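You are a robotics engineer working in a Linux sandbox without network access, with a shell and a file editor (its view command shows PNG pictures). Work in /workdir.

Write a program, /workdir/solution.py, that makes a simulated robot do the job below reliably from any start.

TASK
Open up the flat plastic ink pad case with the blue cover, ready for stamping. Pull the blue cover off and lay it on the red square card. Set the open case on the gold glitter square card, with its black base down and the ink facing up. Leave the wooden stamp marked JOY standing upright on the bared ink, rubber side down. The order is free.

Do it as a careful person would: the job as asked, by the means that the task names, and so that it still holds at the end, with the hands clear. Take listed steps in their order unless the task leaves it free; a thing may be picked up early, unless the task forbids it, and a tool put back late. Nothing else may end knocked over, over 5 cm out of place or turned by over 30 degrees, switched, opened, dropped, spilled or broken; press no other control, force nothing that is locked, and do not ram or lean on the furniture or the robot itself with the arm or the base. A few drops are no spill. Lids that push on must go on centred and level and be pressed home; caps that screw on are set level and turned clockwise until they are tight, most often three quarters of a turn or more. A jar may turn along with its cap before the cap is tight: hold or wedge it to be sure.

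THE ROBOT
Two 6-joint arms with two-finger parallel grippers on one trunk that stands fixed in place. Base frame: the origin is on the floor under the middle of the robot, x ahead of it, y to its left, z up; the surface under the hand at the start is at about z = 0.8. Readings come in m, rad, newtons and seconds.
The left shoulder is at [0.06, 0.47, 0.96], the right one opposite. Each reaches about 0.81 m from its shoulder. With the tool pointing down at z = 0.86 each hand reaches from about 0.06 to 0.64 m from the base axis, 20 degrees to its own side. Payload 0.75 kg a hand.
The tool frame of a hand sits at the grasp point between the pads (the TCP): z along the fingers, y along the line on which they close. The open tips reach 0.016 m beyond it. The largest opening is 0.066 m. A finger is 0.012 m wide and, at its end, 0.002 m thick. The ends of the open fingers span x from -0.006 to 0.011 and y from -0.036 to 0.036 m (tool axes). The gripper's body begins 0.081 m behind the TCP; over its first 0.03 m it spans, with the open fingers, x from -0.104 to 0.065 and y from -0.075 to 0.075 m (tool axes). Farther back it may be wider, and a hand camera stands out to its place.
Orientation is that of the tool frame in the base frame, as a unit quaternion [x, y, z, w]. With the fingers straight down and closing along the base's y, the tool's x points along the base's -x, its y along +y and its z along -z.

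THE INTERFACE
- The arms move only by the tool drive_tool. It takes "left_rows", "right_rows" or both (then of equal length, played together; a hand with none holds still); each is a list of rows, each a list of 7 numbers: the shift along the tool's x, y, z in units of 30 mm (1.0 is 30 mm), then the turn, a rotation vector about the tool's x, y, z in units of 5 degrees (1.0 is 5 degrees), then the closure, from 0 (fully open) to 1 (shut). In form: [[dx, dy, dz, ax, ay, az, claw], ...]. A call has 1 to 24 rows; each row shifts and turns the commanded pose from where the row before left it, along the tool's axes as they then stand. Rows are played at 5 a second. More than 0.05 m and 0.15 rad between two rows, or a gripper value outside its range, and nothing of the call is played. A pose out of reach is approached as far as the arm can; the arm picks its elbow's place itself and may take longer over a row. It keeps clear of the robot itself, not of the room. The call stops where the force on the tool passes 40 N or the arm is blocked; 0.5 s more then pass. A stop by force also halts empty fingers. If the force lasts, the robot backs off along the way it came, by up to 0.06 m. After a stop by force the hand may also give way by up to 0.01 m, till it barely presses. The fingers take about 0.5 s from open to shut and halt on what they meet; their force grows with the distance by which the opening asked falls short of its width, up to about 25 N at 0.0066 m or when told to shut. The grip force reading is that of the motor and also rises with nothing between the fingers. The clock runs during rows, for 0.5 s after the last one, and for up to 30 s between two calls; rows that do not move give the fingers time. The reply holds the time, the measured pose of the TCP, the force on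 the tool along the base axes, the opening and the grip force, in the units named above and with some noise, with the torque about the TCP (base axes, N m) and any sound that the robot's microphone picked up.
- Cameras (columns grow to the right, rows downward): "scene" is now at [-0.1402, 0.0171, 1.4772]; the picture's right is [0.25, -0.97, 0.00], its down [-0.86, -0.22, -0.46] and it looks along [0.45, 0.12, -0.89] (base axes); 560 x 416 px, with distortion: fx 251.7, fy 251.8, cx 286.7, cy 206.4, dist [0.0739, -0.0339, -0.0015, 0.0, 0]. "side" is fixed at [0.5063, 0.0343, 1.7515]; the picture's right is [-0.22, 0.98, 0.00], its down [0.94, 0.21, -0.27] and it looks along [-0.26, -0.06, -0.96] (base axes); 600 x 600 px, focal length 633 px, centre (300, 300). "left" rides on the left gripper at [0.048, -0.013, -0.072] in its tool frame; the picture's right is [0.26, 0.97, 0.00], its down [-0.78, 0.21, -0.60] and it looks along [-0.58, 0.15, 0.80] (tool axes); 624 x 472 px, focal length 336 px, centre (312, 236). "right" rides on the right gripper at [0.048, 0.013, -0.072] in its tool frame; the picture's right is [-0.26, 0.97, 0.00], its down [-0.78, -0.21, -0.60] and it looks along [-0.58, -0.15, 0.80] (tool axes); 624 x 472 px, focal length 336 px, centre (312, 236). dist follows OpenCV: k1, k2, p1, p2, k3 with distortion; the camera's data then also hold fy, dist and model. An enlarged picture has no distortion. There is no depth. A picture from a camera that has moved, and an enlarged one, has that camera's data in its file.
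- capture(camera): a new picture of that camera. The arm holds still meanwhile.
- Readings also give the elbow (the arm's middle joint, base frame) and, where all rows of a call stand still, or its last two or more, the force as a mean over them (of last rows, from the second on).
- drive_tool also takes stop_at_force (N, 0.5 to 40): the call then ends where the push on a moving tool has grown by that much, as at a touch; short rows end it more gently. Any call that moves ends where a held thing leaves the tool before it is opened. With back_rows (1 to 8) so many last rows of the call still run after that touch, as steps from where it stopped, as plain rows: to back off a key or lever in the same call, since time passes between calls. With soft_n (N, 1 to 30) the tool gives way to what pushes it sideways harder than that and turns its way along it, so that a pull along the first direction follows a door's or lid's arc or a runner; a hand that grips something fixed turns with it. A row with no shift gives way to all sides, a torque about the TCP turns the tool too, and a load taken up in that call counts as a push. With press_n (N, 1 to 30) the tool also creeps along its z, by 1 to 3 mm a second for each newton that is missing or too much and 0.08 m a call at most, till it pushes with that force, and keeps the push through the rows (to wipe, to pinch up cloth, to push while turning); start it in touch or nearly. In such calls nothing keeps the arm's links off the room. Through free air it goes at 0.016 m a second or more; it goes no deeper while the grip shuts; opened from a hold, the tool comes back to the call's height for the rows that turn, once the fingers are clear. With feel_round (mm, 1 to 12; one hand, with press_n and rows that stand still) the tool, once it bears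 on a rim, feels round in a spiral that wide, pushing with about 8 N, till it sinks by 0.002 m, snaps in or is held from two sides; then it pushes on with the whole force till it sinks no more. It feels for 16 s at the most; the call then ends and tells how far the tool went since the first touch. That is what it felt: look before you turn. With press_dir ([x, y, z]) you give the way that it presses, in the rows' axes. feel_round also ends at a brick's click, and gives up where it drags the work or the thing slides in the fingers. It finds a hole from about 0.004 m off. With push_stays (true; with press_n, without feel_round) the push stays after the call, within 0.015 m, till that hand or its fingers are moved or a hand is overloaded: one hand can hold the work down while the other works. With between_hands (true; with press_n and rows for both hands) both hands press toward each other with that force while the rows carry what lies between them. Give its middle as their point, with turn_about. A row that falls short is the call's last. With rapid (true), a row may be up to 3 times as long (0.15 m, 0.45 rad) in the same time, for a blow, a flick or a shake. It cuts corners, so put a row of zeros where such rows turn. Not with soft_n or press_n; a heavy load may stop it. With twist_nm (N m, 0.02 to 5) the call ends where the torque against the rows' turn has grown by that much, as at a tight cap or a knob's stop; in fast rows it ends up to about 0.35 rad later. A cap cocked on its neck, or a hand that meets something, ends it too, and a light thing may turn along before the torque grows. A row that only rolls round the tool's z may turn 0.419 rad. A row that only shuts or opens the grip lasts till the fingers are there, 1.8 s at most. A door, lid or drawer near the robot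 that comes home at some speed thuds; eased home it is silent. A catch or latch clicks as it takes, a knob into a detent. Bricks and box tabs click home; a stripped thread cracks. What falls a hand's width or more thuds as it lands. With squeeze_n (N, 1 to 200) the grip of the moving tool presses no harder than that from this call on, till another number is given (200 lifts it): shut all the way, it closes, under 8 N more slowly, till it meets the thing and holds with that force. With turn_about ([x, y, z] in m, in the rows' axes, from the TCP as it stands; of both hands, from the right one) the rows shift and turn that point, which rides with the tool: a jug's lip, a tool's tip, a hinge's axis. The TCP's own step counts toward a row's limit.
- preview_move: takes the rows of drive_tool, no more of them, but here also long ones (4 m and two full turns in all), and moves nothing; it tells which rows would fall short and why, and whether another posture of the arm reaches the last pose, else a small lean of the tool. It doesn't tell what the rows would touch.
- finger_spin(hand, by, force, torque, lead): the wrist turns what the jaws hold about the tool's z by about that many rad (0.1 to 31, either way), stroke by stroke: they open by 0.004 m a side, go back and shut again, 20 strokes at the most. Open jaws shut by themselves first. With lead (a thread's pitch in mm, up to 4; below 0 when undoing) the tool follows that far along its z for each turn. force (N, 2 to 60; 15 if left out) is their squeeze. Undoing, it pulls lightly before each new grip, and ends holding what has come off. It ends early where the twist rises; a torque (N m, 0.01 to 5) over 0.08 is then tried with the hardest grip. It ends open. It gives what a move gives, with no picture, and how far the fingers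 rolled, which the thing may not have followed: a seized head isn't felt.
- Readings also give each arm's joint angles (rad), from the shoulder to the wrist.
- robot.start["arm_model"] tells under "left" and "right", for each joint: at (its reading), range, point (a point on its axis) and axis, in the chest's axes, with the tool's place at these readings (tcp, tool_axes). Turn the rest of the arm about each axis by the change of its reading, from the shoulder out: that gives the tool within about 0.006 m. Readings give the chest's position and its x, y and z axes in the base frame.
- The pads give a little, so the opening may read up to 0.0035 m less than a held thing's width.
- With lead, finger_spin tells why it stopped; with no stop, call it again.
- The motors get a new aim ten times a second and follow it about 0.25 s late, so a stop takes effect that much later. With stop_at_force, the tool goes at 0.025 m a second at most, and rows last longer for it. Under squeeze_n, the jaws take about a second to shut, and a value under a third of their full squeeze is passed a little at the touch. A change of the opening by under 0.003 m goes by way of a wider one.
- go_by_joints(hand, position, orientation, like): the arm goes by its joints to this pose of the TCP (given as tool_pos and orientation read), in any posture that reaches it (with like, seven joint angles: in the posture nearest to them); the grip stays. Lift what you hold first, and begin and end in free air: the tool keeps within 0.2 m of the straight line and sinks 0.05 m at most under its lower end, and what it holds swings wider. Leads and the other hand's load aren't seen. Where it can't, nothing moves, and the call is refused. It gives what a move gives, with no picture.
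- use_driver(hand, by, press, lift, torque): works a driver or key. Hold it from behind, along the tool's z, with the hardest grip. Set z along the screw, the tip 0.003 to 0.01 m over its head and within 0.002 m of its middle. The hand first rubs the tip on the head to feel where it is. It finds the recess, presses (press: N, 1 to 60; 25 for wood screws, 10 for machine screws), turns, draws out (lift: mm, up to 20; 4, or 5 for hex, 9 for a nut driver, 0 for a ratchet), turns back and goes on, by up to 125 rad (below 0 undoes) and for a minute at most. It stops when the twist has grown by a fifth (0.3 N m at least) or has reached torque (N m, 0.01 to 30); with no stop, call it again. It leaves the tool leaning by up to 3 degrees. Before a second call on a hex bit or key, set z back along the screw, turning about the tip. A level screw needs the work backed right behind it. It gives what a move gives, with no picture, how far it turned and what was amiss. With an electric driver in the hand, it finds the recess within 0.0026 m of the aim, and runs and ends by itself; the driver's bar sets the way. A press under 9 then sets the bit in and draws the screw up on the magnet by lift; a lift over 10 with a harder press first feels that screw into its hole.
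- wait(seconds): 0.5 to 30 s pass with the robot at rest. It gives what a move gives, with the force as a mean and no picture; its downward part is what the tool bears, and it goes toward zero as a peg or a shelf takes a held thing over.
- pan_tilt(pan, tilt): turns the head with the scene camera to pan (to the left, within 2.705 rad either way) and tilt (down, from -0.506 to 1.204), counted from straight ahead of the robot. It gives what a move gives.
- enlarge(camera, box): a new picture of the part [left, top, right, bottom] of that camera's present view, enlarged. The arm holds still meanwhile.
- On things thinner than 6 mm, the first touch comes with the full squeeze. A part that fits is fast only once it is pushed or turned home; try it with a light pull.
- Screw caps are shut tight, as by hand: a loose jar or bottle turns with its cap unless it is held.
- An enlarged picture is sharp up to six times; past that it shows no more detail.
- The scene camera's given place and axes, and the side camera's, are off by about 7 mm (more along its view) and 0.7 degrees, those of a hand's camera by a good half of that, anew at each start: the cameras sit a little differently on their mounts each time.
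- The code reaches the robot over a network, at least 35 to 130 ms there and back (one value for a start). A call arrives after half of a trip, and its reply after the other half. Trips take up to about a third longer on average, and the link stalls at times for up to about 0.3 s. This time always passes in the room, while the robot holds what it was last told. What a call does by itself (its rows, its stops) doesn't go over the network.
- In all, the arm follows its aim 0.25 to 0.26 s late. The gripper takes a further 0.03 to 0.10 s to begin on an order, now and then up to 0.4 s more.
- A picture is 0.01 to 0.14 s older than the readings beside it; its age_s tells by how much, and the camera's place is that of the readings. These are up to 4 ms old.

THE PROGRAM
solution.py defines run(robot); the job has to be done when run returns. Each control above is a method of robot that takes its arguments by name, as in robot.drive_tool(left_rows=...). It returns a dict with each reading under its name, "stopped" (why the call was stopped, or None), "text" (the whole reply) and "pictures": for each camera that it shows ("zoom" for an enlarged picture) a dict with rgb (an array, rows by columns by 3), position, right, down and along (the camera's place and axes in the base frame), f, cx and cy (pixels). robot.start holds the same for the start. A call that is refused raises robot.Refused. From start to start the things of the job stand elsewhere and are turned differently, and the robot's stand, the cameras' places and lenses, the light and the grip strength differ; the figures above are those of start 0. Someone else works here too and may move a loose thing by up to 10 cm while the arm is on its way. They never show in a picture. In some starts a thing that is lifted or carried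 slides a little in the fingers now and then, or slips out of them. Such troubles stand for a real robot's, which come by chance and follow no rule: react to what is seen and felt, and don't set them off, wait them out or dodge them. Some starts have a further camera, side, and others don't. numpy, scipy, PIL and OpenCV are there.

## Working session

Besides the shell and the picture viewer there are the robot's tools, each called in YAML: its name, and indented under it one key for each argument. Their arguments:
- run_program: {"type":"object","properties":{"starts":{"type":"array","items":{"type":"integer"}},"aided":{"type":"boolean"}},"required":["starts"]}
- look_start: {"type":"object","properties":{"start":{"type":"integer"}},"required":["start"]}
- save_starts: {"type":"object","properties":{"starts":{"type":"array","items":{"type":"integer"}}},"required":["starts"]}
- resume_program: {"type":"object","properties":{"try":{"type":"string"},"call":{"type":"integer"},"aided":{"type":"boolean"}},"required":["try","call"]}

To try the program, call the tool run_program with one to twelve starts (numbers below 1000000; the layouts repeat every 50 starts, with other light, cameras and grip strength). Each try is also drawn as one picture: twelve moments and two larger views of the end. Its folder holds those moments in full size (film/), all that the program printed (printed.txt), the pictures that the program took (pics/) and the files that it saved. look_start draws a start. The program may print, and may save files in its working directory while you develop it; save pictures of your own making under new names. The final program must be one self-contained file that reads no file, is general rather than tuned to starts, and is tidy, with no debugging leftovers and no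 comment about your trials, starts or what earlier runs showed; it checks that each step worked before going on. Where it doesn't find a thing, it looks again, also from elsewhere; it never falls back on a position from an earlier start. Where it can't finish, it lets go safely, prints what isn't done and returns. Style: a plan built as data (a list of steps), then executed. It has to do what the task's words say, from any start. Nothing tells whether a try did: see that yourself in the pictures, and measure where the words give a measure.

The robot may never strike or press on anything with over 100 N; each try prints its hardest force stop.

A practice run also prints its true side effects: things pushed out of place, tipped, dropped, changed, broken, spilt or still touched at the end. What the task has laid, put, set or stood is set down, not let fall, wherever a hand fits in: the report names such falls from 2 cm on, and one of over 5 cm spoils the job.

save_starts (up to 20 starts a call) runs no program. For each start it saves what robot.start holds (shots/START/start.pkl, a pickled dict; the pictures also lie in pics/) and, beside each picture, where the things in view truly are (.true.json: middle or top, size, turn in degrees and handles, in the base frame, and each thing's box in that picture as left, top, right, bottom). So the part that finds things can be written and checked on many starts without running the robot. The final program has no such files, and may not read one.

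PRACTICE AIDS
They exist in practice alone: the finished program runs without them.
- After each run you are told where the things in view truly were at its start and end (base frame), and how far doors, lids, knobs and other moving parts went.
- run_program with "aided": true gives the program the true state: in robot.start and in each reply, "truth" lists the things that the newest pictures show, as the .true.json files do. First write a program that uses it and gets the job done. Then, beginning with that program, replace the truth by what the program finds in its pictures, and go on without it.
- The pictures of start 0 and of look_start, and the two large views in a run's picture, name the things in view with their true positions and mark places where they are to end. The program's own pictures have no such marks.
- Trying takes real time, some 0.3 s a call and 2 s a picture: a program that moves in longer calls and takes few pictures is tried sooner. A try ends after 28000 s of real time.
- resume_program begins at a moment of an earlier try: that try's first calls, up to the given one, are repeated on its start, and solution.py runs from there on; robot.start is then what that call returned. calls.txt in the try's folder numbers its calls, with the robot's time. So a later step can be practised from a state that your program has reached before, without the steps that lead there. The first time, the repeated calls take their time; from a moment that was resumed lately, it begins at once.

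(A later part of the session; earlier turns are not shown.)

run_program:
  starts: [101,107,116,118]
  aided: true

```text
start 101: the program ran to its end; ended at 279 s after 224 calls; force stops 0; side effects: none; picture: runs/028_start101/film.png
truly, at the start (base frame, m): blue ink pad middle [0.42, 0.07, 0.807], turned -90.0 degrees; red square card middle [0.367, 0.188, 0.8], turned 31.0 degrees; gold glitter card middle [0.389, -0.075, 0.8], turned 138.0 degrees; joy stamp middle [0.291, -0.108, 0.813], turned 112.0 degrees; blue ink pad lid middle [0.42, 0.07, 0.812], turned -90.0 degrees; teal sparkle pen middle [0.477, -0.315, 0.806], turned 92.0 degrees; small acrylic block middle [0.562, 0.042, 0.809], turned -75.0 degrees; silver sparkle pen middle [0.514, -0.318, 0.806], turned 95.0 degrees; medium silver snowflake middle [0.577, 0.052, 0.804], turned -88.0 degrees; teal pen cap middle [0.479, -0.37, 0.806], turned 92.0 degrees; gold sparkle pen middle [0.551, -0.322, 0.806], turned 98.0 degrees; large acrylic block middle [0.505, 0.325, 0.806], turned -82.0 degrees; silver pen cap middle [0.519, -0.374, 0.806], turned 95.0 degrees; glue nozzle middle [0.617, 0.062, 0.816], turned -5.0 degrees; fine-tip glue bottle middle [0.614, 0.022, 0.816], turned -5.0 degrees; wax picker middle [0.585, -0.297, 0.804], turned -3.0 degrees
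truly, at the end (base frame, m): blue ink pad middle [0.383, -0.077, 0.807], turned -43.0 degrees; red square card middle [0.367, 0.188, 0.8], turned 31.0 degrees; gold glitter card middle [0.389, -0.075, 0.8], turned 138.0 degrees; joy stamp middle [0.386, -0.076, 0.827], turned 137.0 degrees; teal sparkle pen middle [0.477, -0.315, 0.806], turned 92.0 degrees; large acrylic block middle [0.505, 0.325, 0.806], turned -82.0 degrees; teal pen cap middle [0.479, -0.37, 0.806], turned 92.0 degrees; silver sparkle pen middle [0.514, -0.318, 0.806], turned 95.0 degrees; silver pen cap middle [0.519, -0.374, 0.806], turned 95.0 degrees; blue ink pad lid middle [0.372, 0.182, 0.806], turned -58.0 degrees; gold sparkle pen middle [0.551, -0.322, 0.806], turned 98.0 degrees; white background card middle [0.52, 0.45, 0.8], turned -94.0 degrees; gold pen cap middle [0.558, -0.377, 0.806], turned 98.0 degrees; medium snowflake die middle [0.495, -0.475, 0.8], turned -90.0 degrees; wax picker middle [0.585, -0.297, 0.804], turned -3.0 degrees; cream note card middle [0.605, 0.325, 0.8], turned -87.0 degrees
Step: bring the closed case within reach of both hands
Step: pull the blue cover off
Step: lay the cover on the red card
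Step: set the open case on the gold card
Step: stand the JOY stamp on the ink
Step: set the open case on the gold card
Step: stand the JOY stamp on the ink
All done.
RESULT blue ink pad lid [ 5. -6.  6.] yaw 1 tilt 0
RESULT blue ink pad [-6. -2.  7.] yaw -1 tilt 0
RESULT joy stamp [ 3.  1. 20.] yaw 0 tilt 0

start 107: the program ran to its end; ended at 220 s after 179 calls; force stops 0; side effects: none; picture: runs/028_start107/film.png
truly, at the start (base frame, m): blue ink pad middle [0.47, 0.07, 0.807], turned -90.0 degrees; red square card middle [0.359, 0.229, 0.8], turned -127.0 degrees; gold glitter card middle [0.363, -0.014, 0.8], turned -120.0 degrees; joy stamp middle [0.454, -0.212, 0.813], turned 94.0 degrees; blue ink pad lid middle [0.47, 0.07, 0.812], turned -90.0 degrees; small acrylic block middle [0.612, 0.042, 0.809], turned -75.0 degrees; medium silver snowflake middle [0.627, 0.052, 0.804], turned -88.0 degrees; large acrylic block middle [0.555, 0.325, 0.806], turned -82.0 degrees; glue nozzle middle [0.667, 0.062, 0.816], turned -5.0 degrees; fine-tip glue bottle middle [0.664, 0.022, 0.816], turned -5.0 degrees; small silver snowflake middle [0.669, 0.083, 0.804], turned -67.0 degrees; white card panel middle [0.668, 0.045, 0.804], turned -129.0 degrees; grid paper pad middle [0.674, 0.039, 0.802], turned -90.0 degrees; teal sparkle pen middle [0.527, -0.315, 0.806], turned 92.0 degrees; large silver snowflake middle [0.684, 0.016, 0.804], turned -33.0 degrees; cream note card middle [0.655, 0.325, 0.8], turned -87.0 degrees
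truly, at the end (base frame, m): blue ink pad middle [0.361, -0.026, 0.807], turned -91.0 degrees; red square card middle [0.359, 0.229, 0.8], turned -127.0 degrees; gold glitter card middle [0.363, -0.013, 0.8], turned -120.0 degrees; joy stamp middle [0.359, -0.028, 0.827], turned 89.0 degrees; blue ink pad lid middle [0.359, 0.227, 0.806], turned -127.0 degrees; teal sparkle pen middle [0.527, -0.315, 0.806], turned 92.0 degrees; teal pen cap middle [0.529, -0.37, 0.806], turned 92.0 degrees; silver sparkle pen middle [0.564, -0.318, 0.806], turned 95.0 degrees; silver pen cap middle [0.569, -0.374, 0.806], turned 95.0 degrees; large acrylic block middle [0.555, 0.325, 0.806], turned -82.0 degrees; gold sparkle pen middle [0.601, -0.322, 0.806], turned 98.0 degrees; medium snowflake die middle [0.545, -0.475, 0.8], turned -90.0 degrees; gold pen cap middle [0.608, -0.377, 0.806], turned 98.0 degrees; white background card middle [0.57, 0.45, 0.8], turned -94.0 degrees; wax picker middle [0.635, -0.297, 0.804], turned -3.0 degrees; cream note card middle [0.655, 0.325, 0.8], turned -87.0 degrees
truly, parts that move: die press bed slides from 0 (shut) to 220 (open) mm: 0 at the start, 0 to 0 on the way, 0 at the end
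Step: bring the closed case within reach of both hands
Step: pull the blue cover off
Step: lay the cover on the red card
Step: set the open case on the gold card
Step: stand the JOY stamp on the ink
Trouble: the right hand does not see the JOY stamp
Step: stand the JOY stamp on the ink
All done.
RESULT blue ink pad lid [ 0. -2.  6.] yaw 0 tilt 0
RESULT blue ink pad [ -2. -13.   7.] yaw 29 tilt 0
RESULT joy stamp [-2. -2. 20.] yaw 0 tilt 0

start 116: the program ran to its end; ended at 232 s after 193 calls; force stops 0; side effects: none; picture: runs/028_start116/film.png
truly, at the start (base frame, m): blue ink pad middle [0.42, 0.17, 0.807], turned -90.0 degrees; red square card middle [0.38, 0.386, 0.8], turned -130.0 degrees; gold glitter card middle [0.381, 0.026, 0.8], turned -37.0 degrees; joy stamp middle [0.43, -0.182, 0.813], turned 129.0 degrees; blue ink pad lid middle [0.42, 0.17, 0.812], turned -90.0 degrees; teal sparkle pen middle [0.477, -0.215, 0.806], turned 92.0 degrees; silver sparkle pen middle [0.514, -0.218, 0.806], turned 95.0 degrees; teal pen cap middle [0.479, -0.27, 0.806], turned 92.0 degrees; gold sparkle pen middle [0.551, -0.222, 0.806], turned 98.0 degrees; silver pen cap middle [0.519, -0.274, 0.806], turned 95.0 degrees; wax picker middle [0.585, -0.197, 0.804], turned -3.0 degrees; gold pen cap middle [0.558, -0.277, 0.806], turned 98.0 degrees; small acrylic block middle [0.562, 0.142, 0.809], turned -75.0 degrees; medium snowflake die middle [0.495, -0.375, 0.8], turned -90.0 degrees; medium silver snowflake middle [0.577, 0.152, 0.804], turned -88.0 degrees; glue nozzle middle [0.617, 0.162, 0.816], turned -5.0 degrees
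truly, at the end (base frame, m): blue ink pad middle [0.386, 0.025, 0.807], turned -126.0 degrees; red square card middle [0.38, 0.386, 0.8], turned -130.0 degrees; gold glitter card middle [0.381, 0.026, 0.8], turned -37.0 degrees; joy stamp middle [0.389, 0.023, 0.827], turned 54.0 degrees; blue ink pad lid middle [0.38, 0.387, 0.806], turned -130.0 degrees; teal pen cap middle [0.479, -0.27, 0.806], turned 92.0 degrees; medium snowflake die middle [0.495, -0.375, 0.8], turned -90.0 degrees; silver pen cap middle [0.519, -0.274, 0.806], turned 95.0 degrees; teal sparkle pen middle [0.477, -0.215, 0.806], turned 92.0 degrees; large acrylic block middle [0.505, 0.425, 0.806], turned -82.0 degrees; die press crank middle [0.597, -0.495, 0.926], turned to 0.0 degrees (shut 0.0, open 1440.0); gold pen cap middle [0.558, -0.277, 0.806], turned 98.0 degrees; silver sparkle pen middle [0.514, -0.218, 0.806], turned 95.0 degrees; gold sparkle pen middle [0.551, -0.222, 0.806], turned 98.0 degrees; wax picker middle [0.585, -0.197, 0.804], turned -3.0 degrees; cream note card middle [0.605, 0.425, 0.8], turned -87.0 degrees
truly, parts that move: die press crank turns from 0 (shut) to 1440 (open) degrees: 0 at the start, 0 to 0 on the way, 0 at the end; die press bed slides from 0 (shut) to 220 (open) mm: 0 at the start, 0 to 0 on the way, 0 at the end
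Step: bring the closed case within reach of both hands
Step: pull the blue cover off
Step: lay the cover on the red card
Step: set the open case on the gold card
Step: stand the JOY stamp on the ink
Step: stand the JOY stamp on the ink
All done.
RESULT blue ink pad lid [0. 1. 6.] yaw 0 tilt 0
RESULT blue ink pad [ 5. -1.  7.] yaw 1 tilt 0
RESULT joy stamp [ 3. -2. 20.] yaw 0 tilt 0

start 118: the program ran to its end; ended at 535 s after 295 calls; force stops 0; side effects: stamp joy tipped; picture: runs/028_start118/film.png
truly, at the start (base frame, m): blue ink pad middle [0.42, 0.07, 0.807], turned -90.0 degrees; red square card middle [0.344, 0.261, 0.8], turned -23.0 degrees; gold glitter card middle [0.36, -0.043, 0.8], turned 163.0 degrees; joy stamp middle [0.394, -0.154, 0.813], turned 94.0 degrees; blue ink pad lid middle [0.42, 0.07, 0.812], turned -90.0 degrees; small acrylic block middle [0.562, 0.042, 0.809], turned -75.0 degrees; medium silver snowflake middle [0.577, 0.052, 0.804], turned -88.0 degrees; teal sparkle pen middle [0.477, -0.315, 0.806], turned 92.0 degrees; silver sparkle pen middle [0.514, -0.318, 0.806], turned 95.0 degrees; glue nozzle middle [0.617, 0.062, 0.816], turned -5.0 degrees; fine-tip glue bottle middle [0.614, 0.022, 0.816], turned -5.0 degrees; small silver snowflake middle [0.619, 0.083, 0.804], turned -67.0 degrees; white card panel middle [0.618, 0.045, 0.804], turned -129.0 degrees; teal pen cap middle [0.479, -0.37, 0.806], turned 92.0 degrees; grid paper pad middle [0.624, 0.039, 0.802], turned -90.0 degrees; gold sparkle pen middle [0.551, -0.322, 0.806], turned 98.0 degrees
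truly, at the end (base frame, m): blue ink pad middle [0.364, -0.048, 0.807], turned -108.0 degrees; red square card middle [0.344, 0.261, 0.8], turned -23.0 degrees; gold glitter card middle [0.36, -0.042, 0.8], turned 163.0 degrees; joy stamp middle [0.422, -0.148, 0.815], turned 113.0 degrees; blue ink pad lid middle [0.344, 0.261, 0.806], turned -113.0 degrees; teal sparkle pen middle [0.477, -0.315, 0.806], turned 92.0 degrees; teal pen cap middle [0.479, -0.37, 0.806], turned 92.0 degrees; large acrylic block middle [0.505, 0.325, 0.806], turned -82.0 degrees; silver sparkle pen middle [0.514, -0.318, 0.806], turned 95.0 degrees; silver pen cap middle [0.519, -0.374, 0.806], turned 95.0 degrees; gold sparkle pen middle [0.551, -0.322, 0.806], turned 98.0 degrees; gold pen cap middle [0.558, -0.377, 0.806], turned 98.0 degrees; white background card middle [0.52, 0.45, 0.8], turned -94.0 degrees; medium snowflake die middle [0.495, -0.475, 0.8], turned -90.0 degrees; wax picker middle [0.585, -0.297, 0.804], turned -3.0 degrees; red stopper pin middle [0.548, -0.195, 0.802], turned -165.0 degrees
Step: bring the closed case within reach of both hands
Step: pull the blue cover off
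Step: lay the cover on the red card
Step: set the open case on the gold card
Step: stand the JOY stamp on the ink
Trouble: stopped in row 3 (right hand): the held thing left the tool; the commanded pose is now the measured one; the JOY stamp has left the right hand
Step: stand the JOY stamp on the ink
Trouble: the right hand does not see the JOY stamp
Step: set the open case on the gold card
Step: stand the stamp up if it has fallen over
Trouble: no hand gets the stamp on its side to its place
Step: stand the stamp up if it has fallen over
Trouble: no hand gets the stamp on its side to its place
Step: stand the stamp up if it has fallen over
Trouble: no hand gets the stamp on its side to its place
Step: stand the stamp up if it has fallen over
Trouble: no hand gets the stamp on its side to its place
Step: stand the stamp up if it has fallen over
Trouble: no hand gets the stamp on its side to its place
Step: stand the stamp up if it has fallen over
Trouble: no hand gets the stamp on its side to its place
Step: stand the stamp up if it has fallen over
Trouble: no hand gets the stamp on its side to its place
Step: stand the JOY stamp on the ink
Trouble: the JOY stamp is not in sight
Step: stand the JOY stamp on the ink
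Trouble: the JOY stamp is not in sight
Step: stand the JOY stamp on the ink
Trouble: the JOY stamp is not in sight
Step: stand the JOY stamp on the ink
Trouble: the JOY stamp is not in sight
Step: stand the JOY stamp on the ink
Trouble: the JOY stamp is not in sight
Not done: stand the stamp up if it has fallen over; stand the JOY stamp on the ink
RESULT blue ink pad lid [0. 0. 6.] yaw 0 tilt 0
RESULT blue ink pad [ 4. -6.  7.] yaw -1 tilt 0
RESULT joy stamp [  58. -100.    8.] yaw 41 tilt 90
```

```bash
cd /workdir && grep -E "^ *[0-9]+ " runs/028_start118/trace.txt | awk '$1>=128 && $1<=240' | cut -c1-175
```

```text
128   r  9 rows -> [ 399.1 -170.8  885.5] op 66.0 F [-10.6  -6.3   2.5] | other z 1034.6 op 66.0 
129 SEE r JOY stamp [ 389.1 -155.2  796.4] yaw 95.5 tilt [2.3 2.5] | off [-6.3  5.9 -3.6] | true [394, -154, 813] y94 t0
130   r  4 rows -> [ 394.9 -159.6  849.9] op 47.4 F [-10.8  -7.3   1.9] | other z 1034.7 op 66.0 
131   r  1 rows -> [ 395.2 -159.3  847.6] op 47.4 F [-6.4 -6.3  4. ] | other z 1034.7 op 66.0 
132   r  1 rows -> [ 396.3 -158.6  847.1] op 47.4 F [2.7 0.4 6.1] | other z 1034.7 op 66.0 
133 SEE r JOY stamp [ 391.2 -152.3  796.2] yaw 95.4 tilt [ 2.1 -2.4] | off [-1.4 -0.9 -0.6] | true [394, -154, 813] y94 t0
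134   r  3 rows -> [ 393.5 -161.1  821.4] op 47.4 F [1.3 2.7 5.5] | other z 1034.8 op 66.0 
135   r  1 rows -> [ 393.6 -161.7  819.6] op 47.4 F [1.4 2.1 4.3] | other z 1034.8 op 66.0 
136   r  1 rows -> [ 393.7 -163.4  816.6] op 47.4 F [2.3 2.7 4.8] | other z 1034.9 op 66.0 
137 SEE r JOY stamp [ 390.7 -153.8  797.1] yaw 95.5 tilt [-1.1 -0.4] | off [-2.3  0.7  1.3] | true [394, -154, 813] y94 t0
138   r  3 rows -> [ 393.6 -164.   815.4] op 29.2 F [-0.4 -0.1  4.3] | other z 1034.9 op 66.0 
139   r  3 rows -> [ 393.6 -163.9  850.3] op 0.0 F [-1.6 -1.  -1. ] | other z 1035.0 op 66.0 t: 182.1
139 Trouble: stopped in row 3 (right hand): the held thing left the tool; the commanded pose is now the measured one; the JOY stamp has left the right hand
140   r  1 rows -> [ 393.6 -163.9  850.3] op 0.0 F [ 0.1 -0.8 -3.6] | other z 1035.0 op 66.0 
141   r  3 rows -> [ 393.7 -163.7  850.5] op 66.0 F [-0.2  0.4 -2.3] | other z 1034.9 op 66.0 
142   r  5 rows -> [ 397.1 -184.1  922.8] op 66.0 F [-1.5  1.1 -7.7] | other z 1034.9 op 66.0 
143   r  7 rows -> [ 387.7 -331.7 1033.6] op 66.0 F [ 0.2  0.7 -8.2] | other z 1034.8 op 66.0 
148 HEAD JOY stamp [ 395.8 -143.8  800. ] yaw 95.9 tilt [-0.  0.] | true [390, -157, 813] y95 t0
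148 HEAD blue cover [346.8 280.7 800. ] yaw 68.4 tilt [0. 0.] | true [344, 261, 806] y-113 t0
148 HEAD open case [369.1 -29.4 800. ] yaw 72.1 tilt [-0. -0.] | true [364, -44, 807] y-108 t0
148 HEAD red card [344.7 278.1 800. ] yaw 67.8 tilt [-0.  0.] | true [344, 261, 800] y-23 t0
148 HEAD gold card [365. -28. 800.] yaw 74.0 tilt [0. 0.] | true [360, -42, 800] y163 t0
148 Step: stand the JOY stamp on the ink
149   r  9 rows -> [ 390.5 -164.   885.4] op 66.0 F [-9.8 -6.9  3.2] | other z 1034.8 op 66.0 
150 SEE r JOY stamp [ 389.6 -157.8  795.8] yaw 95.9 tilt [1.4 1. ] | off [ 0.7 -3.7 -4.2] | true [390, -157, 813] y95 t0
151   r  4 rows -> [ 393.9 -162.4  849.6] op 48.5 F [-10.6  -5.5   3.2] | other z 1034.8 op 66.0 
152   r  1 rows -> [ 392.4 -164.2  846.3] op 48.5 F [3.3 1.3 5.3] | other z 1034.8 op 66.0 
153 SEE r JOY stamp [ 389.  -156.2  796.5] yaw 96.0 tilt [-0.6 -0.8] | off [-2.8 -0.1  0.5] | true [390, -157, 813] y95 t0
154   r  3 rows -> [ 388.2 -166.2  821.8] op 48.5 F [1.8 1.5 6. ] | other z 1034.8 op 66.0 
155   r  1 rows -> [ 388.2 -166.2  818.8] op 48.5 F [ 0.4 -0.1  5.5] | other z 1034.8 op 66.0 
156 SEE r JOY stamp [ 387.  -156.5  797.3] yaw 96.1 tilt [-0.4 -0.1] | off [-1.5  0.5  0.9] | true [390, -157, 813] y95 t0
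157   r  3 rows -> [ 388.8 -165.7  818. ] op 29.2 F [4.  2.4 5.6] | other z 1034.8 op 66.0 
158   r  3 rows -> [ 390.6 -165.5  848.7] op 29.2 F [-1.9 -0.8 -9.1] | other z 1034.8 op 66.0 
159 SEE r JOY stamp [ 387.7 -156.2  828.2] yaw 95.5 tilt [1.9 0.8] | off [-0.9  0.2  0.3] | true [391, -156, 845] y94 t2
160   r 10 rows -> [382.6  11.5 847.5] op 29.1 F [ -8.8 -12.4   3.9] | other z 1034.8 op 66.0 
161 SEE r open case [365.2 -38.6 797.3] yaw 75.0 tilt [0. 0.] | off [3. 1. 0.] | true [365, -23, 807] y-93 t0
162   r  4 rows -> [362.9 -45.7 846.3] op 29.1 F [ 9.7 12.3 -3.3] | other z 1034.8 op 66.0 
163 SEE r JOY stamp None | off None | true [365, -39, 826] y74 t6
163 Trouble: the right hand does not see the JOY stamp
164   r  7 rows -> [ 387.6 -165.   848.2] op 29.1 F [10.9  8.2 -4.9] | other z 1034.9 op 66.0 
165 SEE r JOY stamp None | off None | true [389, -159, 826] y95 t5
166   r  1 rows -> [ 387.3 -165.1  847.9] op 29.1 F [2.5 0.6 6.4] | other z 1034.9 op 66.0 
167   r  1 rows -> [ 387.1 -164.3  847.3] op 29.1 F [2.8 0.9 8.1] | other z 1034.9 op 66.0 
168   r  1 rows -> [ 387.5 -163.6  846.4] op 29.1 F [1.8 1.7 9.6] | other z 1034.9 op 66.0 
169   r  1 rows -> [ 387.6 -163.3  846.1] op 29.1 F [ 5.1  3.2 -2.7] | other z 1034.9 op 66.0 
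170   r  3 rows -> [ 387.6 -163.2  846.3] op 47.9 F [-0.6 -0.5 -0.6] | other z 1034.9 op 66.0 
171   r  5 rows -> [ 388.9 -185.8  914.1] op 47.9 F [-1.2  1.1 -8.7] | other z 1034.9 op 66.0 
172   r  7 rows -> [ 389.6 -331.2 1031. ] op 66.0 F [ 0.5  1.2 -8.7] | other z 1034.9 op 66.0 
177 HEAD blue cover [346.9 280.7 800. ] yaw 68.4 tilt [0. 0.] | true [344, 261, 806] y-113 t0
177 HEAD open case [ 358.7 -180.5  800. ] yaw 47.1 tilt [-0.  0.] | true [353, -193, 807] y-133 t0
177 HEAD red card [344.9 278.8 800. ] yaw 67.8 tilt [-0.  0.] | true [344, 261, 800] y-23 t0
177 HEAD gold card [365. -28. 800.] yaw 74.0 tilt [0. 0.] | true [360, -42, 800] y163 t0
189 HEAD blue cover [345.4 278.9 800. ] yaw 68.0 tilt [0. 0.] | true [344, 261, 806] y-113 t0
189 HEAD open case [ 358.7 -180.5  800. ] yaw 47.1 tilt [-0.  0.] | true [353, -193, 807] y-133 t0
189 HEAD red card [346. 280. 800.] yaw 68.0 tilt [0. 0.] | true [344, 261, 800] y-23 t0
189 HEAD gold card [365. -28. 800.] yaw 74.0 tilt [0. 0.] | true [360, -42, 800] y163 t0
190   l 13 rows -> [ 392.1   24.4 1027.5] op 66.0 F [-14.8  16.5  -7.7] | other z 1037.6 op 66.0 
192   l 11 rows -> [ 390.1  328.  1029.5] op 66.0 F [15.3 -3.   2.5] | other z 1037.7 op 66.0 
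193   l  3 rows -> [ 391.5  265.2 1031.9] op 66.0 F [-12.9   4.9  -4.9] | other z 1037.8 op 66.0 
195   l  3 rows -> [ 389.2  328.5 1029.6] op 66.0 F [15.  -2.8  2.1] | other z 1037.9 op 66.0 
196   r  5 rows -> [ 389.4 -218.1 1030.8] op 66.0 F [-11.   -5.9  -3.1] | other z 1029.2 op 66.0 
198   r  4 rows -> [ 386.  -329.5 1028.9] op 66.0 F [14.   2.5  1.3] | other z 1029.1 op 66.0 
199   r 15 rows -> [ 390.3   24.4 1027.5] op 66.0 F [-15.8 -19.6  -9.1] | other z 1029.3 op 66.0 
201   r 12 rows -> [ 388.2 -329.3 1028.6] op 66.0 F [13.8  3.7  1.2] | other z 1029.4 op 66.0 
201 HEAD JOY stamp [ 408.6 -151.2  800. ] yaw 99.7 tilt [ 0. -0.] | true [392, -162, 821] y98 t22
201 HEAD blue cover [343.  275.5 800. ] yaw 68.0 tilt [-0. -0.] | true [344, 261, 806] y-113 t0
201 HEAD open case [ 368.8 -184.9  800. ] yaw 47.3 tilt [-0. -0.] | true [353, -193, 807] y-133 t0
201 HEAD red card [344.  275.7 800. ] yaw 67.9 tilt [-0.  0.] | true [344, 261, 800] y-23 t0
201 HEAD gold card [365. -28. 800.] yaw 74.0 tilt [0. 0.] | true [360, -42, 800] y163 t0
201 Step: set the open case on the gold card
202   r  8 rows -> [ 358.9 -200.8  887.2] op 66.0 F [2.5 0.8 6.2] | other z 1031.3 op 66.0 
203 SEE r open case [ 357.1 -193.4  794.4] yaw 47.4 tilt [-2.7  0. ] | off [-7.8  3.8 -5.6] | true [353, -193, 807] y-133 t0
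204   r  5 rows -> [ 347.3 -198.1  836.5] op 66.0 F [2.6 0.3 6.2] | other z 1031.4 op 66.0 
205   r  1 rows -> [ 346.6 -198.4  834.3] op 66.0 F [3.3 1.4 6.1] | other z 1031.4 op 66.0 
206   r  1 rows -> [ 345.8 -198.6  832.1] op 66.0 F [3.1 1.4 4.6] | other z 1031.5 op 66.0 
207 SEE r open case [ 351.5 -191.2  795. ] yaw 47.6 tilt [-0.4 -0.5] | off [-1.2  2.1  0.4] | true [353, -193, 807] y-133 t0
208   r  2 rows -> [ 347.3 -197.2  813. ] op 66.0 F [ 0.5 -5.8  8.2] | other z 1031.5 op 66.0 
209   r  1 rows -> [ 347.3 -195.9  813.3] op 66.0 F [-1.  -6.   9.4] | other z 1031.6 op 66.0 
210   r  1 rows -> [ 347.3 -195.2  813.5] op 65.8 F [-1.6 -6.7 10.3] | other z 1031.6 op 66.0 
211   r  1 rows -> [ 347.3 -194.8  813.7] op 65.8 F [-3.  -4.   3.3] | other z 1031.7 op 66.0 
212 SEE r open case [ 351.5 -185.6  796.6] yaw 48.1 tilt [-0.5 -1.9] | off [0.2 5.9 1.7] | true [353, -193, 807] y-133 t0
213   r  3 rows -> [ 346.8 -194.   813.6] op 51.2 F [-2.4 -3.9  0.7] | other z 1031.8 op 66.0 
214   r  4 rows -> [ 348.5 -191.9  851. ] op 51.2 F [ -2.3   0.4 -10.3] | other z 1031.8 op 66.0 
215 SEE r open case [ 354.6 -185.4  833.6] yaw 47.5 tilt [0.2 0.8] | off [ 1.6 -1.2 -0.1] | true [355, -185, 846] y-133 t2
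216   r 12 rows -> [376.1  12.4 844.2] op 51.2 F [-11.2 -12.6   1.8] | other z 1032.1 op 66.0 
217 SEE r gold card [360.1 -48.3 796.3] yaw 73.0 tilt [0. 0.] | off [-1. -8.  0.] | true [360, -42, 800] y163 t0
218   r  1 rows -> [373.3   5.8 838.5] op 51.2 F [12.7 15.9 -5.1] | other z 1032.1 op 66.0 
219 SEE r gold card [360.1 -48.3 796.3] yaw 73.0 tilt [0. 0.] | off [0. 0. 0.] | true [360, -42, 800] y163 t0
220   r  4 rows -> [355.1 -55.7 843.9] op 51.0 F [10.3 12.3 -4. ] | other z 1032.2 op 66.0 
221 SEE r open case [357.3 -47.5 823.7] yaw 72.7 tilt [0.4 1.8] | off [-0.3 -0.4 -2.8] | true [360, -47, 836] y-108 t0
222   r  2 rows -> [356.5 -57.8 822.9] op 51.0 F [1.1 1.9 4.9] | other z 1032.2 op 66.0 
223   r  1 rows -> [356.8 -58.3 818.2] op 51.0 F [-1.6 -1.9  4.8] | other z 1032.3 op 66.0 
224   r  1 rows -> [357.2 -58.4 816.3] op 51.0 F [-3.9 -3.8  7. ] | other z 1032.3 op 66.0 
225   r  1 rows -> [357.7 -57.9 816. ] op 51.0 F [-5.  -5.1  8.5] | other z 1032.3 op 66.0 
226   r  1 rows -> [358.1 -56.9 816.3] op 51.0 F [-5.  -5.4 11. ] | other z 1032.4 op 66.0 
227   r  1 rows -> [358.2 -56.4 816.4] op 51.0 F [-1.6 -0.3  0.1] | other z 1032.4 op 66.0 
228   r  3 rows -> [358.4 -56.5 816.5] op 66.0 F [ 1.1  2.  -0.1] | other z 1032.4 op 66.0 
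229   r  5 rows -> [350.5 -78.5 882.5] op 66.0 F [ 8.  10.6 -5.4] | other z 1032.5 op 66.0 
230   r 10 rows -> [ 389.1 -327.2 1030. ] op 66.0 F [ 1.3  1.  -6.6] | other z 1032.6 op 66.0 
235 HEAD blue cover [347.  280.7 800. ] yaw 68.4 tilt [0. 0.] | true [344, 261, 806] y-113 t0
235 HEAD open case [369.6 -34.3 800. ] yaw 72.1 tilt [-0.  0.] | true [364, -48, 807] y-108 t0
235 HEAD red card [345.  278.4 800. ] yaw 68.0 tilt [-0.  0.] | true [344, 261, 800] y-23 t0
235 HEAD gold card [365. -28. 800.] yaw 74.0 tilt [0. 0.] | true [360, -42, 800] y163 t0
235 HEAD stamp on its side [ 427.3 -133.5  800. ] yaw -157.0 tilt [0. 0.] | true [422, -148, 815] y113 t90
235 Step: stand the stamp up if it has fallen over
235 Trouble: no hand gets the stamp on its side to its place
240 HEAD blue cover [347.  280.7 800. ] yaw 68.3 tilt [0. 0.] | true [344, 261, 806] y-113 t0
240 HEAD open case [369.7 -34.2 800. ] yaw 72.1 tilt [-0. -0.] | true [364, -48, 807] y-108 t0
240 HEAD red card [345.  278.4 800. ] yaw 68.0 tilt [-0.  0.] | true [344, 261, 800] y-23 t0
240 HEAD gold card [365. -28. 800.] yaw 74.0 tilt [0. 0.] | true [360, -42, 800] y163 t0
240 HEAD stamp on its side [ 427.3 -133.5  800. ] yaw -157.0 tilt [0. 0.] | true [422, -148, 815] y113 t90
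240 Step: stand the stamp up if it has fallen over
240 Trouble: no hand gets the stamp on its side to its place
```

View /workdir/runs/028_start118/film.png

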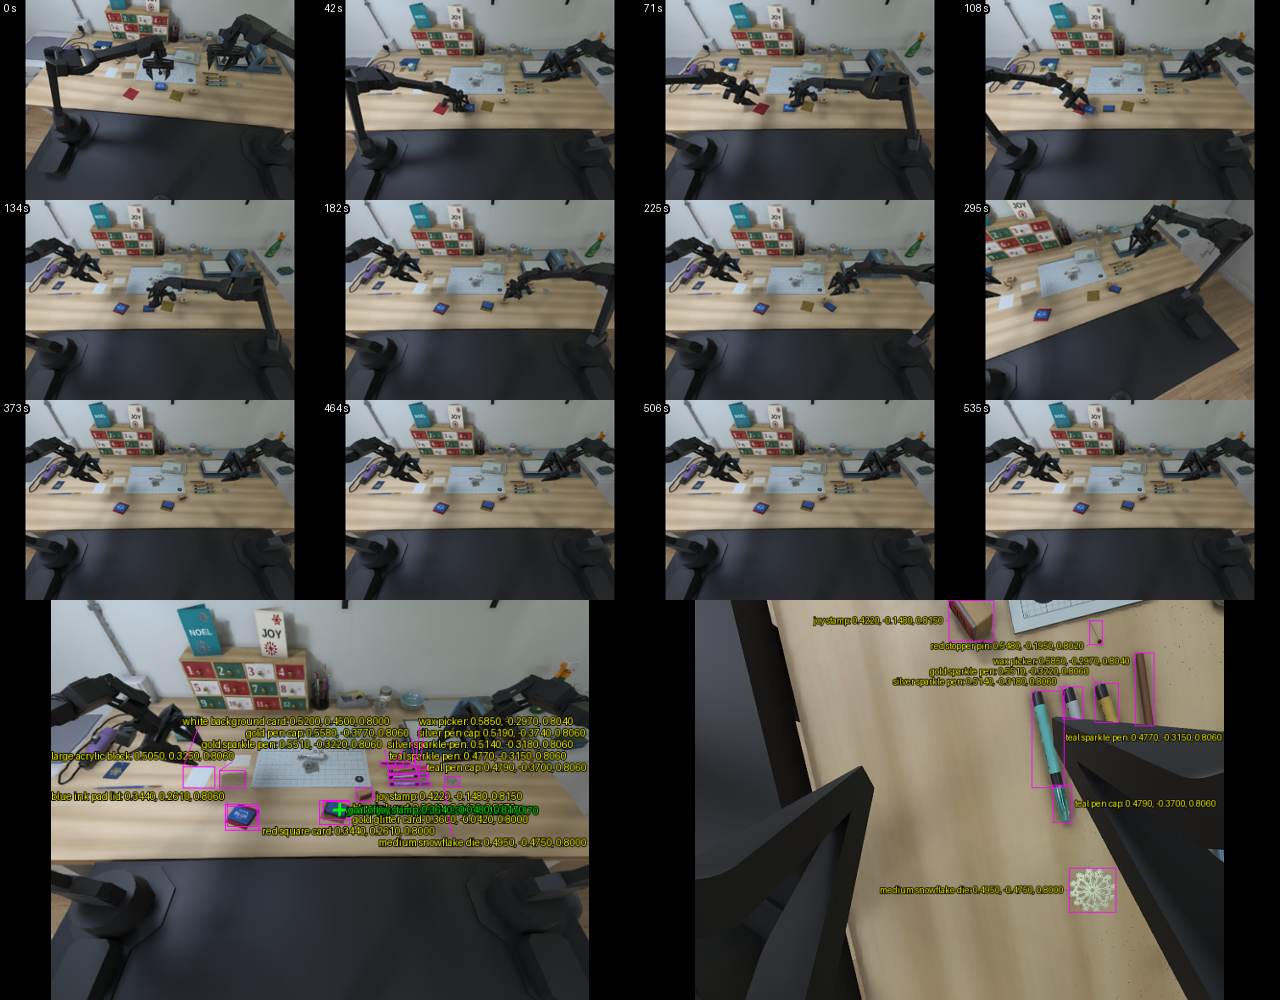

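```bash
cd /workdir && cat dev/show.py dev/lib.py; ls shots | head -30; python dev/show.py 2 028_start118:159 028_start118:161 028_start118:163 028_start118:165
```

```text
import sys; sys.path.insert(0,'/workdir/dev')
from lib import *
# show.py cols run:n ...
cols=int(sys.argv[1]); ims=[]; cache={}
for a in sys.argv[2:]:
    run,n=a.split(':'); L=cache.setdefault(run,load(run))
    for e in L:
        if e[0]=='hand' and e[1]==int(n):
            v=unpack(e[2]); t=THINGS[e[3]]; im=np.ascontiguousarray(np.uint8(v.rgb))
            model=np.vstack([slab_points(*s) for s in (t.mark,t.foot) if s])
            for p,c in ((e[4],(255,0,255)),(e[6],(0,255,0))):
                if p is not None: cv2.polylines(im,[cv2.convexHull(np.int32(v.pixels(Pose(*p).carry(model))*16))],True,c,1,cv2.LINE_AA,4)
            cv2.putText(im,a,(5,20),0,0.6,(255,255,0),2); ims.append(im)
while len(ims)%cols: ims.append(ims[0]*0)
save('m.png',np.vstack([np.hstack(ims[i:i+cols]) for i in range(0,len(ims),cols)]))
import pickle,sys,glob,time,re
for _f in ('p1_base','p2_vision'): exec(open(f'/workdir/dev/{_f}.py').read())
np.set_printoptions(precision=1,suppress=True,linewidth=200)
def unpack(v): return View(np.float32(v[0]),Pose(v[1],v[2]),v[3],v[4])
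def load(run): return pickle.load(open(glob.glob(f'/workdir/runs/{run}*/log.pkl')[0],'rb'))
THINGS={t.name:t for t in (CASE,COVER,PAD,STAMP,RED,GOLD,ON_SIDE,ON_BACK)}
TN = {'closed case': 'blue ink pad', 'open case': 'blue ink pad', 'blue cover': 'blue ink pad lid', 'JOY stamp': 'joy stamp', 'stamp on its side': 'joy stamp', 'stamp on its back': 'joy stamp', 'red card': 'red square card', 'gold card': 'gold glitter card'}
def save(name,im): cv2.imwrite('/workdir/pics/'+name,np.uint8(np.clip(im,0,255))[...,::-1])
0
1
10
11
12
13
14
15
16
17
18
19
2
3
4
5
6
7
8
9
```

View /workdir/pics/m.png

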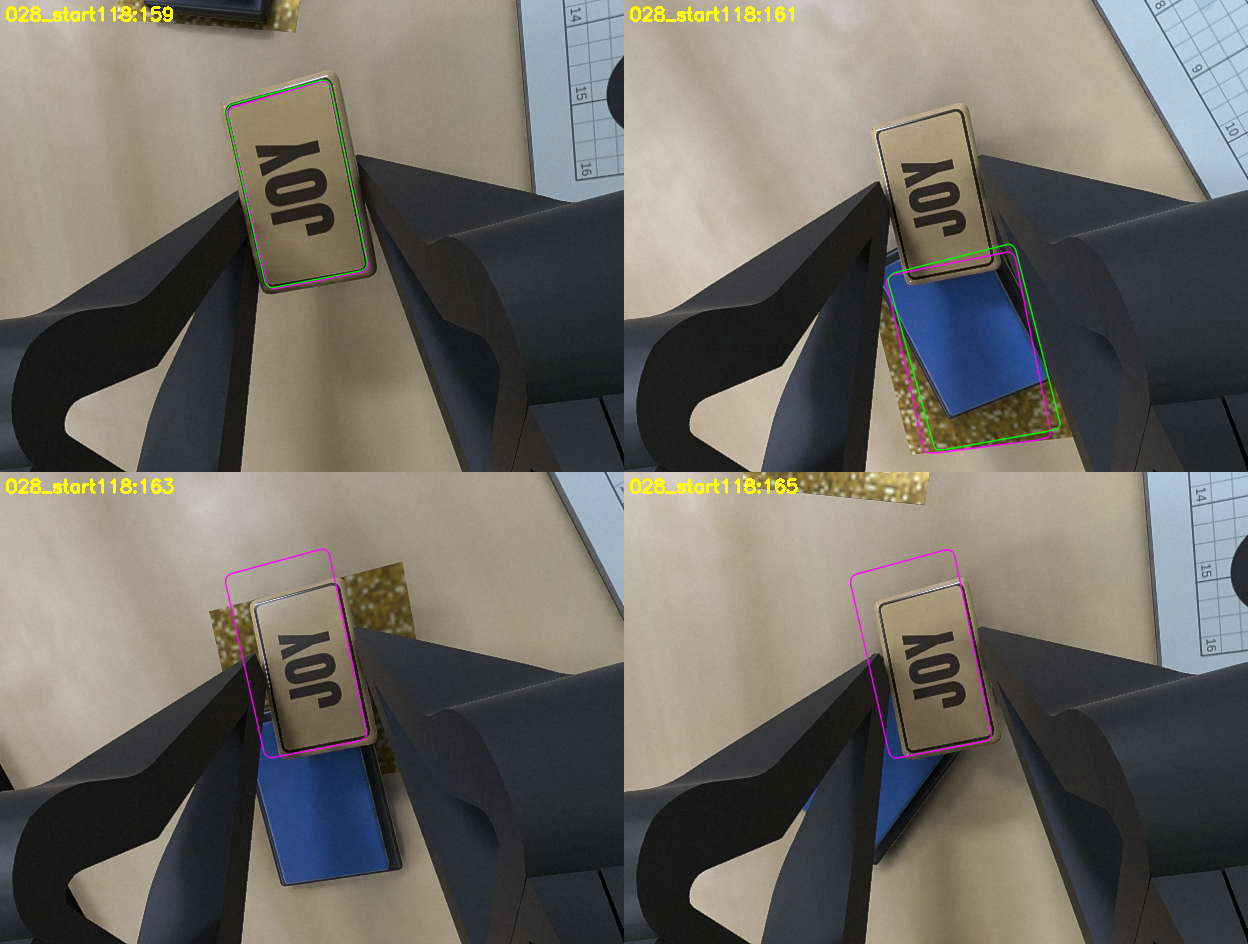

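```bash
cd /workdir && for r in 028_start101 028_start107 028_start116; do echo == $r; awk '/Step: stand the JOY/{f=1} f' runs/$r/trace.txt | grep -E "^ *[0-9]+ " | grep -v -E "HEAD (red|gold|blue)" | grep -E "SEE|HEAD|Step|Trouble|[0-9][0-9] rows|[4-9] rows" | cut -c1-165; done
```

```text
== 028_start101
130 Step: stand the JOY stamp on the ink
131   r 24 rows -> [ 322.  -186.2  941.3] op 65.9 F [-12.1 -13.1  -1.2] | other z 1027.0 op 65.9 
132   r 14 rows -> [ 284.5 -104.1  886. ] op 65.9 F [0.8 0.6 4.5] | other z 1026.9 op 65.9 
133 SEE r JOY stamp [ 283.9 -108.1  797.2] yaw -67.6 tilt [-0.7  0.2] | off [-2.4  1.2 -2.8] | true [291, -108, 813] y112 t0
137 SEE r JOY stamp [ 285.5 -107.2  795.8] yaw -68.4 tilt [ 0.  -1.1] | off [ 2.6  0.6 -1.3] | true [291, -108, 813] y112 t0
141 SEE r JOY stamp [ 287.7 -107.   796.5] yaw -68.5 tilt [-0.1 -0.5] | off [2.2 1.2 0.5] | true [291, -108, 813] y112 t0
144 SEE r JOY stamp [ 285.  -110.1  827.5] yaw -68.5 tilt [2.  0.6] | off [-1.8 -1.3  0.8] | true [289, -110, 843] y112 t0
145   r  9 rows -> [ 429.3 -110.8  844.1] op 29.4 F [-12.4 -14.3   1.9] | other z 1026.6 op 65.9 
146 SEE r open case [382.1 -70.6 796.5] yaw -44.0 tilt [0. 0.] | off [-5.  0.  0.] | true [388, -71, 807] y-43 t0
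147   r  4 rows -> [376.9 -68.1 846.5] op 29.4 F [ -9.6 -18.1   1.3] | other z 1026.6 op 65.9 
148 SEE r JOY stamp [381.  -70.4 827.5] yaw -44.1 tilt [-0.4  0.2] | off [-0.5  0.4 -0.2] | true [384, -71, 844] y136 t3
156   r  5 rows -> [368.6 -59.2 900.6] op 48.3 F [ 1.1 -1.3 -8.4] | other z 1026.5 op 65.9 
157   r 24 rows -> [ 383.9 -240.2  987.9] op 65.9 F [20.1  9.   1.4] | other z 1026.4 op 65.9 
158   r 12 rows -> [ 390.1 -330.6 1032.5] op 65.9 F [16.2  2.1  3.3] | other z 1026.3 op 65.9 
163 HEAD JOY stamp [399.2 -65.9 813.5] yaw 137.0 tilt [-0.  0.] | true [381, -77, 827] y137 t0
163 HEAD open case [383. -54. 800.] yaw 49.0 tilt [0. 0.] | true [383, -78, 807] y-43 t0
163 Step: set the open case on the gold card
164   r 12 rows -> [381.1 -82.5 897.8] op 65.9 F [-15.3 -11.4  -0.2] | other z 1026.2 op 65.9 
165 SEE r JOY stamp [380.8 -75.7 816.3] yaw 136.0 tilt [0.3 1.3] | off [6.  0.2 2.8] | true [381, -77, 827] y137 t0
169 SEE r JOY stamp [380.4 -75.2 815.7] yaw 137.1 tilt [0.4 0.6] | off [-0.7 -1.4 -0.9] | true [381, -77, 827] y137 t0
173 SEE r JOY stamp [381.1 -75.5 815.8] yaw 137.0 tilt [-0.2 -0.3] | off [ 0.3 -0.8  0.2] | true [381, -77, 827] y137 t0
176 SEE r JOY stamp [378.8 -76.6 832.4] yaw 137.1 tilt [0.9 1.1] | off [-0.9 -0.6  0.1] | true [379, -78, 843] y137 t1
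177   r 12 rows -> [359.3  49.8 850.2] op 29.1 F [-11.5 -16.9   3.3] | other z 1026.0 op 65.9 
178 SEE r JOY stamp [357.7  58.5 829.6] yaw 90.1 tilt [ 2.3 -0.3] | off [-0.3  0.3 -0.3] | true [357, 58, 840] y90 t1
187   r  5 rows -> [358.5  31.7 890.3] op 48.2 F [12.1 17.2 -4.5] | other z 1026.0 op 65.9 
188   r 13 rows -> [ 390.8 -330.5 1033.5] op 65.9 F [ 0.5  0.4 -8.6] | other z 1026.0 op 65.9 
193 HEAD JOY stamp [377.3  74.1 800. ] yaw 91.3 tilt [-0. -0.] | true [359, 60, 813] y91 t0
193 HEAD open case [400.7 -66.9 800. ] yaw 137.9 tilt [-0. -0.] | true [381, -79, 807] y-43 t0
193 Step: stand the JOY stamp on the ink
194   r 17 rows -> [359.   55.9 884.7] op 65.9 F [-12.9 -16.7  -0.9] | other z 1025.9 op 65.9 
195 SEE r JOY stamp [359.9  61.3 802.2] yaw 90.7 tilt [ 1.4 -1.1] | off [ 0.7 -4.9  2.2] | true [359, 60, 813] y91 t0
198 SEE r JOY stamp [360.7  59.2 802.2] yaw 91.1 tilt [2.2 1.5] | off [-1.3 -0.5  0. ] | true [359, 60, 813] y91 t0
201 SEE r JOY stamp [360.9  60.7 802.6] yaw 91.0 tilt [-1.6 -0.6] | off [-1.6  0.3  0.1] | true [359, 60, 813] y91 t0
204 SEE r JOY stamp [360.3  59.4 830.3] yaw 91.7 tilt [5.3 1.1] | off [0.  0.1 0.9] | true [361, 59, 840] y91 t5
205   r 13 rows -> [342.2 -35.  853.8] op 29.1 F [13.1 15.  -6.1] | other z 1025.9 op 65.9 
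206 SEE r open case [384.9 -76.8 802. ] yaw 137.4 tilt [-0.  0.] | off [ 2.3 -2.  -0.5] | true [381, -79, 807] y-43 t0
207   r  4 rows -> [391.5 -82.9 852. ] op 29.1 F [-15.9 -12.9   1.5] | other z 1025.9 op 65.9 
208 SEE r JOY stamp [384.6 -77.  832.8] yaw 137.3 tilt [-1.7 -0.7] | off [0.5 0.2 0.1] | true [383, -78, 844] y137 t2
218   r  5 rows -> [409.9 -93.9 902.8] op 48.2 F [-2.2  0.  -9. ] | other z 1025.9 op 65.9 
219   r  9 rows -> [ 388.4 -332.1 1035.5] op 65.9 F [14.6  1.3  2.5] | other z 1025.9 op 65.9 
224 HEAD JOY stamp [404.7 -64.1 813.5] yaw 136.9 tilt [-0.  0.] | true [386, -76, 827] y137 t0
224 HEAD open case [402.2 -65.  800. ] yaw 137.7 tilt [ 0. -0.] | true [383, -77, 807] y-43 t0
== 028_start107
135 Step: stand the JOY stamp on the ink
136   r  9 rows -> [ 447.2 -217.9  886.3] op 65.4 F [-12.   -5.5   1.8] | other z 1038.0 op 65.9 
137 SEE r JOY stamp [ 461.6 -211.3  806.5] yaw 93.0 tilt [-0.3  1.6] | off [16.7 -1.9  6.5] | true [454, -212, 813] y94 t0
140 SEE r JOY stamp None | off None | true [467, -311, 813] y90 t0
140 Trouble: the right hand does not see the JOY stamp
141   r  5 rows -> [ 466.1 -237.3  929. ] op 49.1 F [ 1.9  1.2 -9. ] | other z 1039.2 op 65.9 
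142   r  6 rows -> [ 390.2 -330.1 1031.2] op 65.9 F [14.2  3.4  0.4] | other z 1039.5 op 65.9 
147 HEAD JOY stamp [ 457.3 -293.2  800. ] yaw 88.7 tilt [0. 0.] | true [467, -311, 813] y90 t0
147 HEAD open case [354.9 -14.7 800. ] yaw 88.3 tilt [0. 0.] | true [360, -28, 807] y-92 t0
147 Step: stand the JOY stamp on the ink
148   r  7 rows -> [ 473.1 -313.8  881. ] op 65.9 F [-12.   -2.    2.6] | other z 1040.1 op 65.9 
149 SEE r JOY stamp [ 473.9 -306.7  805.7] yaw 89.0 tilt [ 1.8 -3. ] | off [ 0.5 -0.2  5.7] | true [467, -311, 813] y90 t0
151 SEE r JOY stamp [ 474.4 -308.9  805.8] yaw 88.8 tilt [ 1.3 -3.4] | off [ 0.6 -2.2  0.1] | true [467, -311, 813] y90 t0
154 SEE r JOY stamp [ 474.5 -308.9  806.4] yaw 88.7 tilt [ 1.3 -3.3] | off [0.  0.1 0.6] | true [467, -311, 813] y90 t0
157 SEE r JOY stamp [ 475.3 -311.7  805.7] yaw 88.5 tilt [-1.3  0.1] | off [-0.3 -0.1 -0.3] | true [467, -311, 813] y90 t0
160 SEE r JOY stamp [ 470.2 -312.9  837.1] yaw 88.5 tilt [1.1 0.3] | off [-2.8 -0.4  0.4] | true [463, -312, 844] y90 t1
161   r 21 rows -> [374.3  26.3 859. ] op 29.4 F [ -9.8 -13.3   2.8] | other z 1041.2 op 65.9 
162 SEE r open case [364.3 -31.6 805.6] yaw 87.6 tilt [-0.  0.] | off [-6.7 -3.7 -0.1] | true [360, -28, 807] y-92 t0
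163   r  4 rows -> [367.  -41.9 853.4] op 29.4 F [12.1 13.1 -6.1] | other z 1041.3 op 65.9 
164 SEE r JOY stamp [365.9 -33.5 832.3] yaw 87.8 tilt [-0.4  0.4] | off [ 0.   0.  -0.2] | true [360, -32, 841] y89 t3
173   r  5 rows -> [365.7 -60.8 907.9] op 48.2 F [11.7 10.2 -4.7] | other z 1041.8 op 65.9 
174   r 10 rows -> [ 391.  -331.8 1033.4] op 65.9 F [ 2.4  1.2 -7.8] | other z 1041.9 op 65.9 
179 HEAD JOY stamp [352.5 -15.7 813.5] yaw 88.7 tilt [-0.  0.] | true [359, -28, 827] y89 t0
179 HEAD open case [356.4 -13.1 800. ] yaw 88.3 tilt [0. 0.] | true [361, -26, 807] y-91 t0
== 028_start116
132 Step: stand the JOY stamp on the ink
133   r  9 rows -> [ 426.1 -184.9  885.2] op 65.6 F [-13.   -9.2   0.3] | other z 1031.2 op 66.0 
134 SEE r JOY stamp [ 425.9 -185.4  796.5] yaw 128.6 tilt [ 3.7 -1.8] | off [ 3.9 -5.8 -3.5] | true [430, -182, 813] y129 t0
135   r  4 rows -> [ 434.1 -188.   851.5] op 47.8 F [-12.4  -6.4   1.7] | other z 1031.4 op 66.0 
138 SEE r JOY stamp [ 429.6 -187.7  796.4] yaw 128.4 tilt [0.6 2. ] | off [-2.   0.5 -0.3] | true [430, -182, 813] y129 t0
141 SEE r JOY stamp [ 429.3 -187.   797. ] yaw 128.5 tilt [0.2 0.4] | off [-0.8 -1.   0.5] | true [430, -182, 813] y129 t0
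144 SEE r JOY stamp [ 430.1 -187.5  826.9] yaw 128.7 tilt [0.5 1.8] | off [-1.  -0.9 -0. ] | true [431, -182, 843] y129 t1
145   r 11 rows -> [301.6 -66.2 849.4] op 29.2 F [11.2 12.9 -3.7] | other z 1032.1 op 66.0 
146 SEE r JOY stamp [300.9 -61.  829.3] yaw 90.4 tilt [-0.9 -0.4] | off [ 0.   0.2 -0.2] | true [300, -55, 849] y91 t1
156   r  5 rows -> [299.5 -78.  885.6] op 48.3 F [-2.4  0.  -9.4] | other z 1032.9 op 66.0 
157   r 11 rows -> [ 387.9 -329.9 1026.6] op 66.0 F [-11.7  -0.4  -5.6] | other z 1033.1 op 66.0 
162 HEAD JOY stamp [290.7 -58.4 800. ] yaw 89.7 tilt [0. 0.] | true [301, -53, 813] y91 t0
162 HEAD open case [376.9  18.5 800. ] yaw 54.3 tilt [ 0. -0.] | true [386, 25, 807] y-125 t0
162 Step: stand the JOY stamp on the ink
163   l 17 rows -> [304.6 -50.6 885.5] op 66.0 F [-7.7 13.9  2.3] | other z 1028.0 op 66.0 
164 SEE l JOY stamp [299.8 -52.2 797.5] yaw -90.2 tilt [ 2.1 -1.3] | off [-4.7  6.7 -2.5] | true [301, -53, 813] y91 t0
166 SEE l JOY stamp [301.2 -53.  797.5] yaw -90.5 tilt [ 0.1 -0.3] | off [-1.9  1.2  0. ] | true [301, -53, 813] y91 t0
169 SEE l JOY stamp [299.8 -52.6 798. ] yaw -90.7 tilt [-1.1 -0.2] | off [-1.4  0.6  0.5] | true [301, -53, 813] y91 t0
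172 SEE l JOY stamp [302.1 -52.3 828.7] yaw -89.7 tilt [ 0.4 -1.1] | off [2.5 0.5 0.4] | true [303, -53, 844] y92 t0
173   l 10 rows -> [357.9 -29.  847.8] op 29.2 F [-16.9  16.9   0.1] | other z 1027.9 op 66.0 
174 SEE l open case [387.9  26.3 795.9] yaw -126.0 tilt [-0.  0.] | off [-2.8  8.2 -2.2] | true [386, 25, 807] y-125 t0
176 SEE l open case [387.7  26.3 796.5] yaw -126.0 tilt [-0.  0.] | off [-0.2  0.  -1.6] | true [386, 25, 807] y-125 t0
177   l  4 rows -> [394.3  30.2 848.9] op 29.2 F [ 16.7 -16.5  -6.3] | other z 1027.8 op 66.0 
178 SEE l JOY stamp [389.3  24.3 828.1] yaw -126.0 tilt [-0.2  0.3] | off [ 0.3  0.6 -0.2] | true [390, 23, 845] y55 t3
187   l  5 rows -> [408.7  47.7 901.1] op 48.3 F [-0.8 -0.6 -8.5] | other z 1027.7 op 66.0 
188   l 11 rows -> [ 389.8  329.8 1034.3] op 66.0 F [12.8 -3.1  0.9] | other z 1027.8 op 66.0 
193 HEAD JOY stamp [379.2  16.  813.5] yaw 53.0 tilt [-0.  0.] | true [389, 23, 827] y54 t0
193 HEAD open case [377.3  17.5 800. ] yaw 53.9 tilt [ 0. -0.] | true [386, 25, 807] y-126 t0
```

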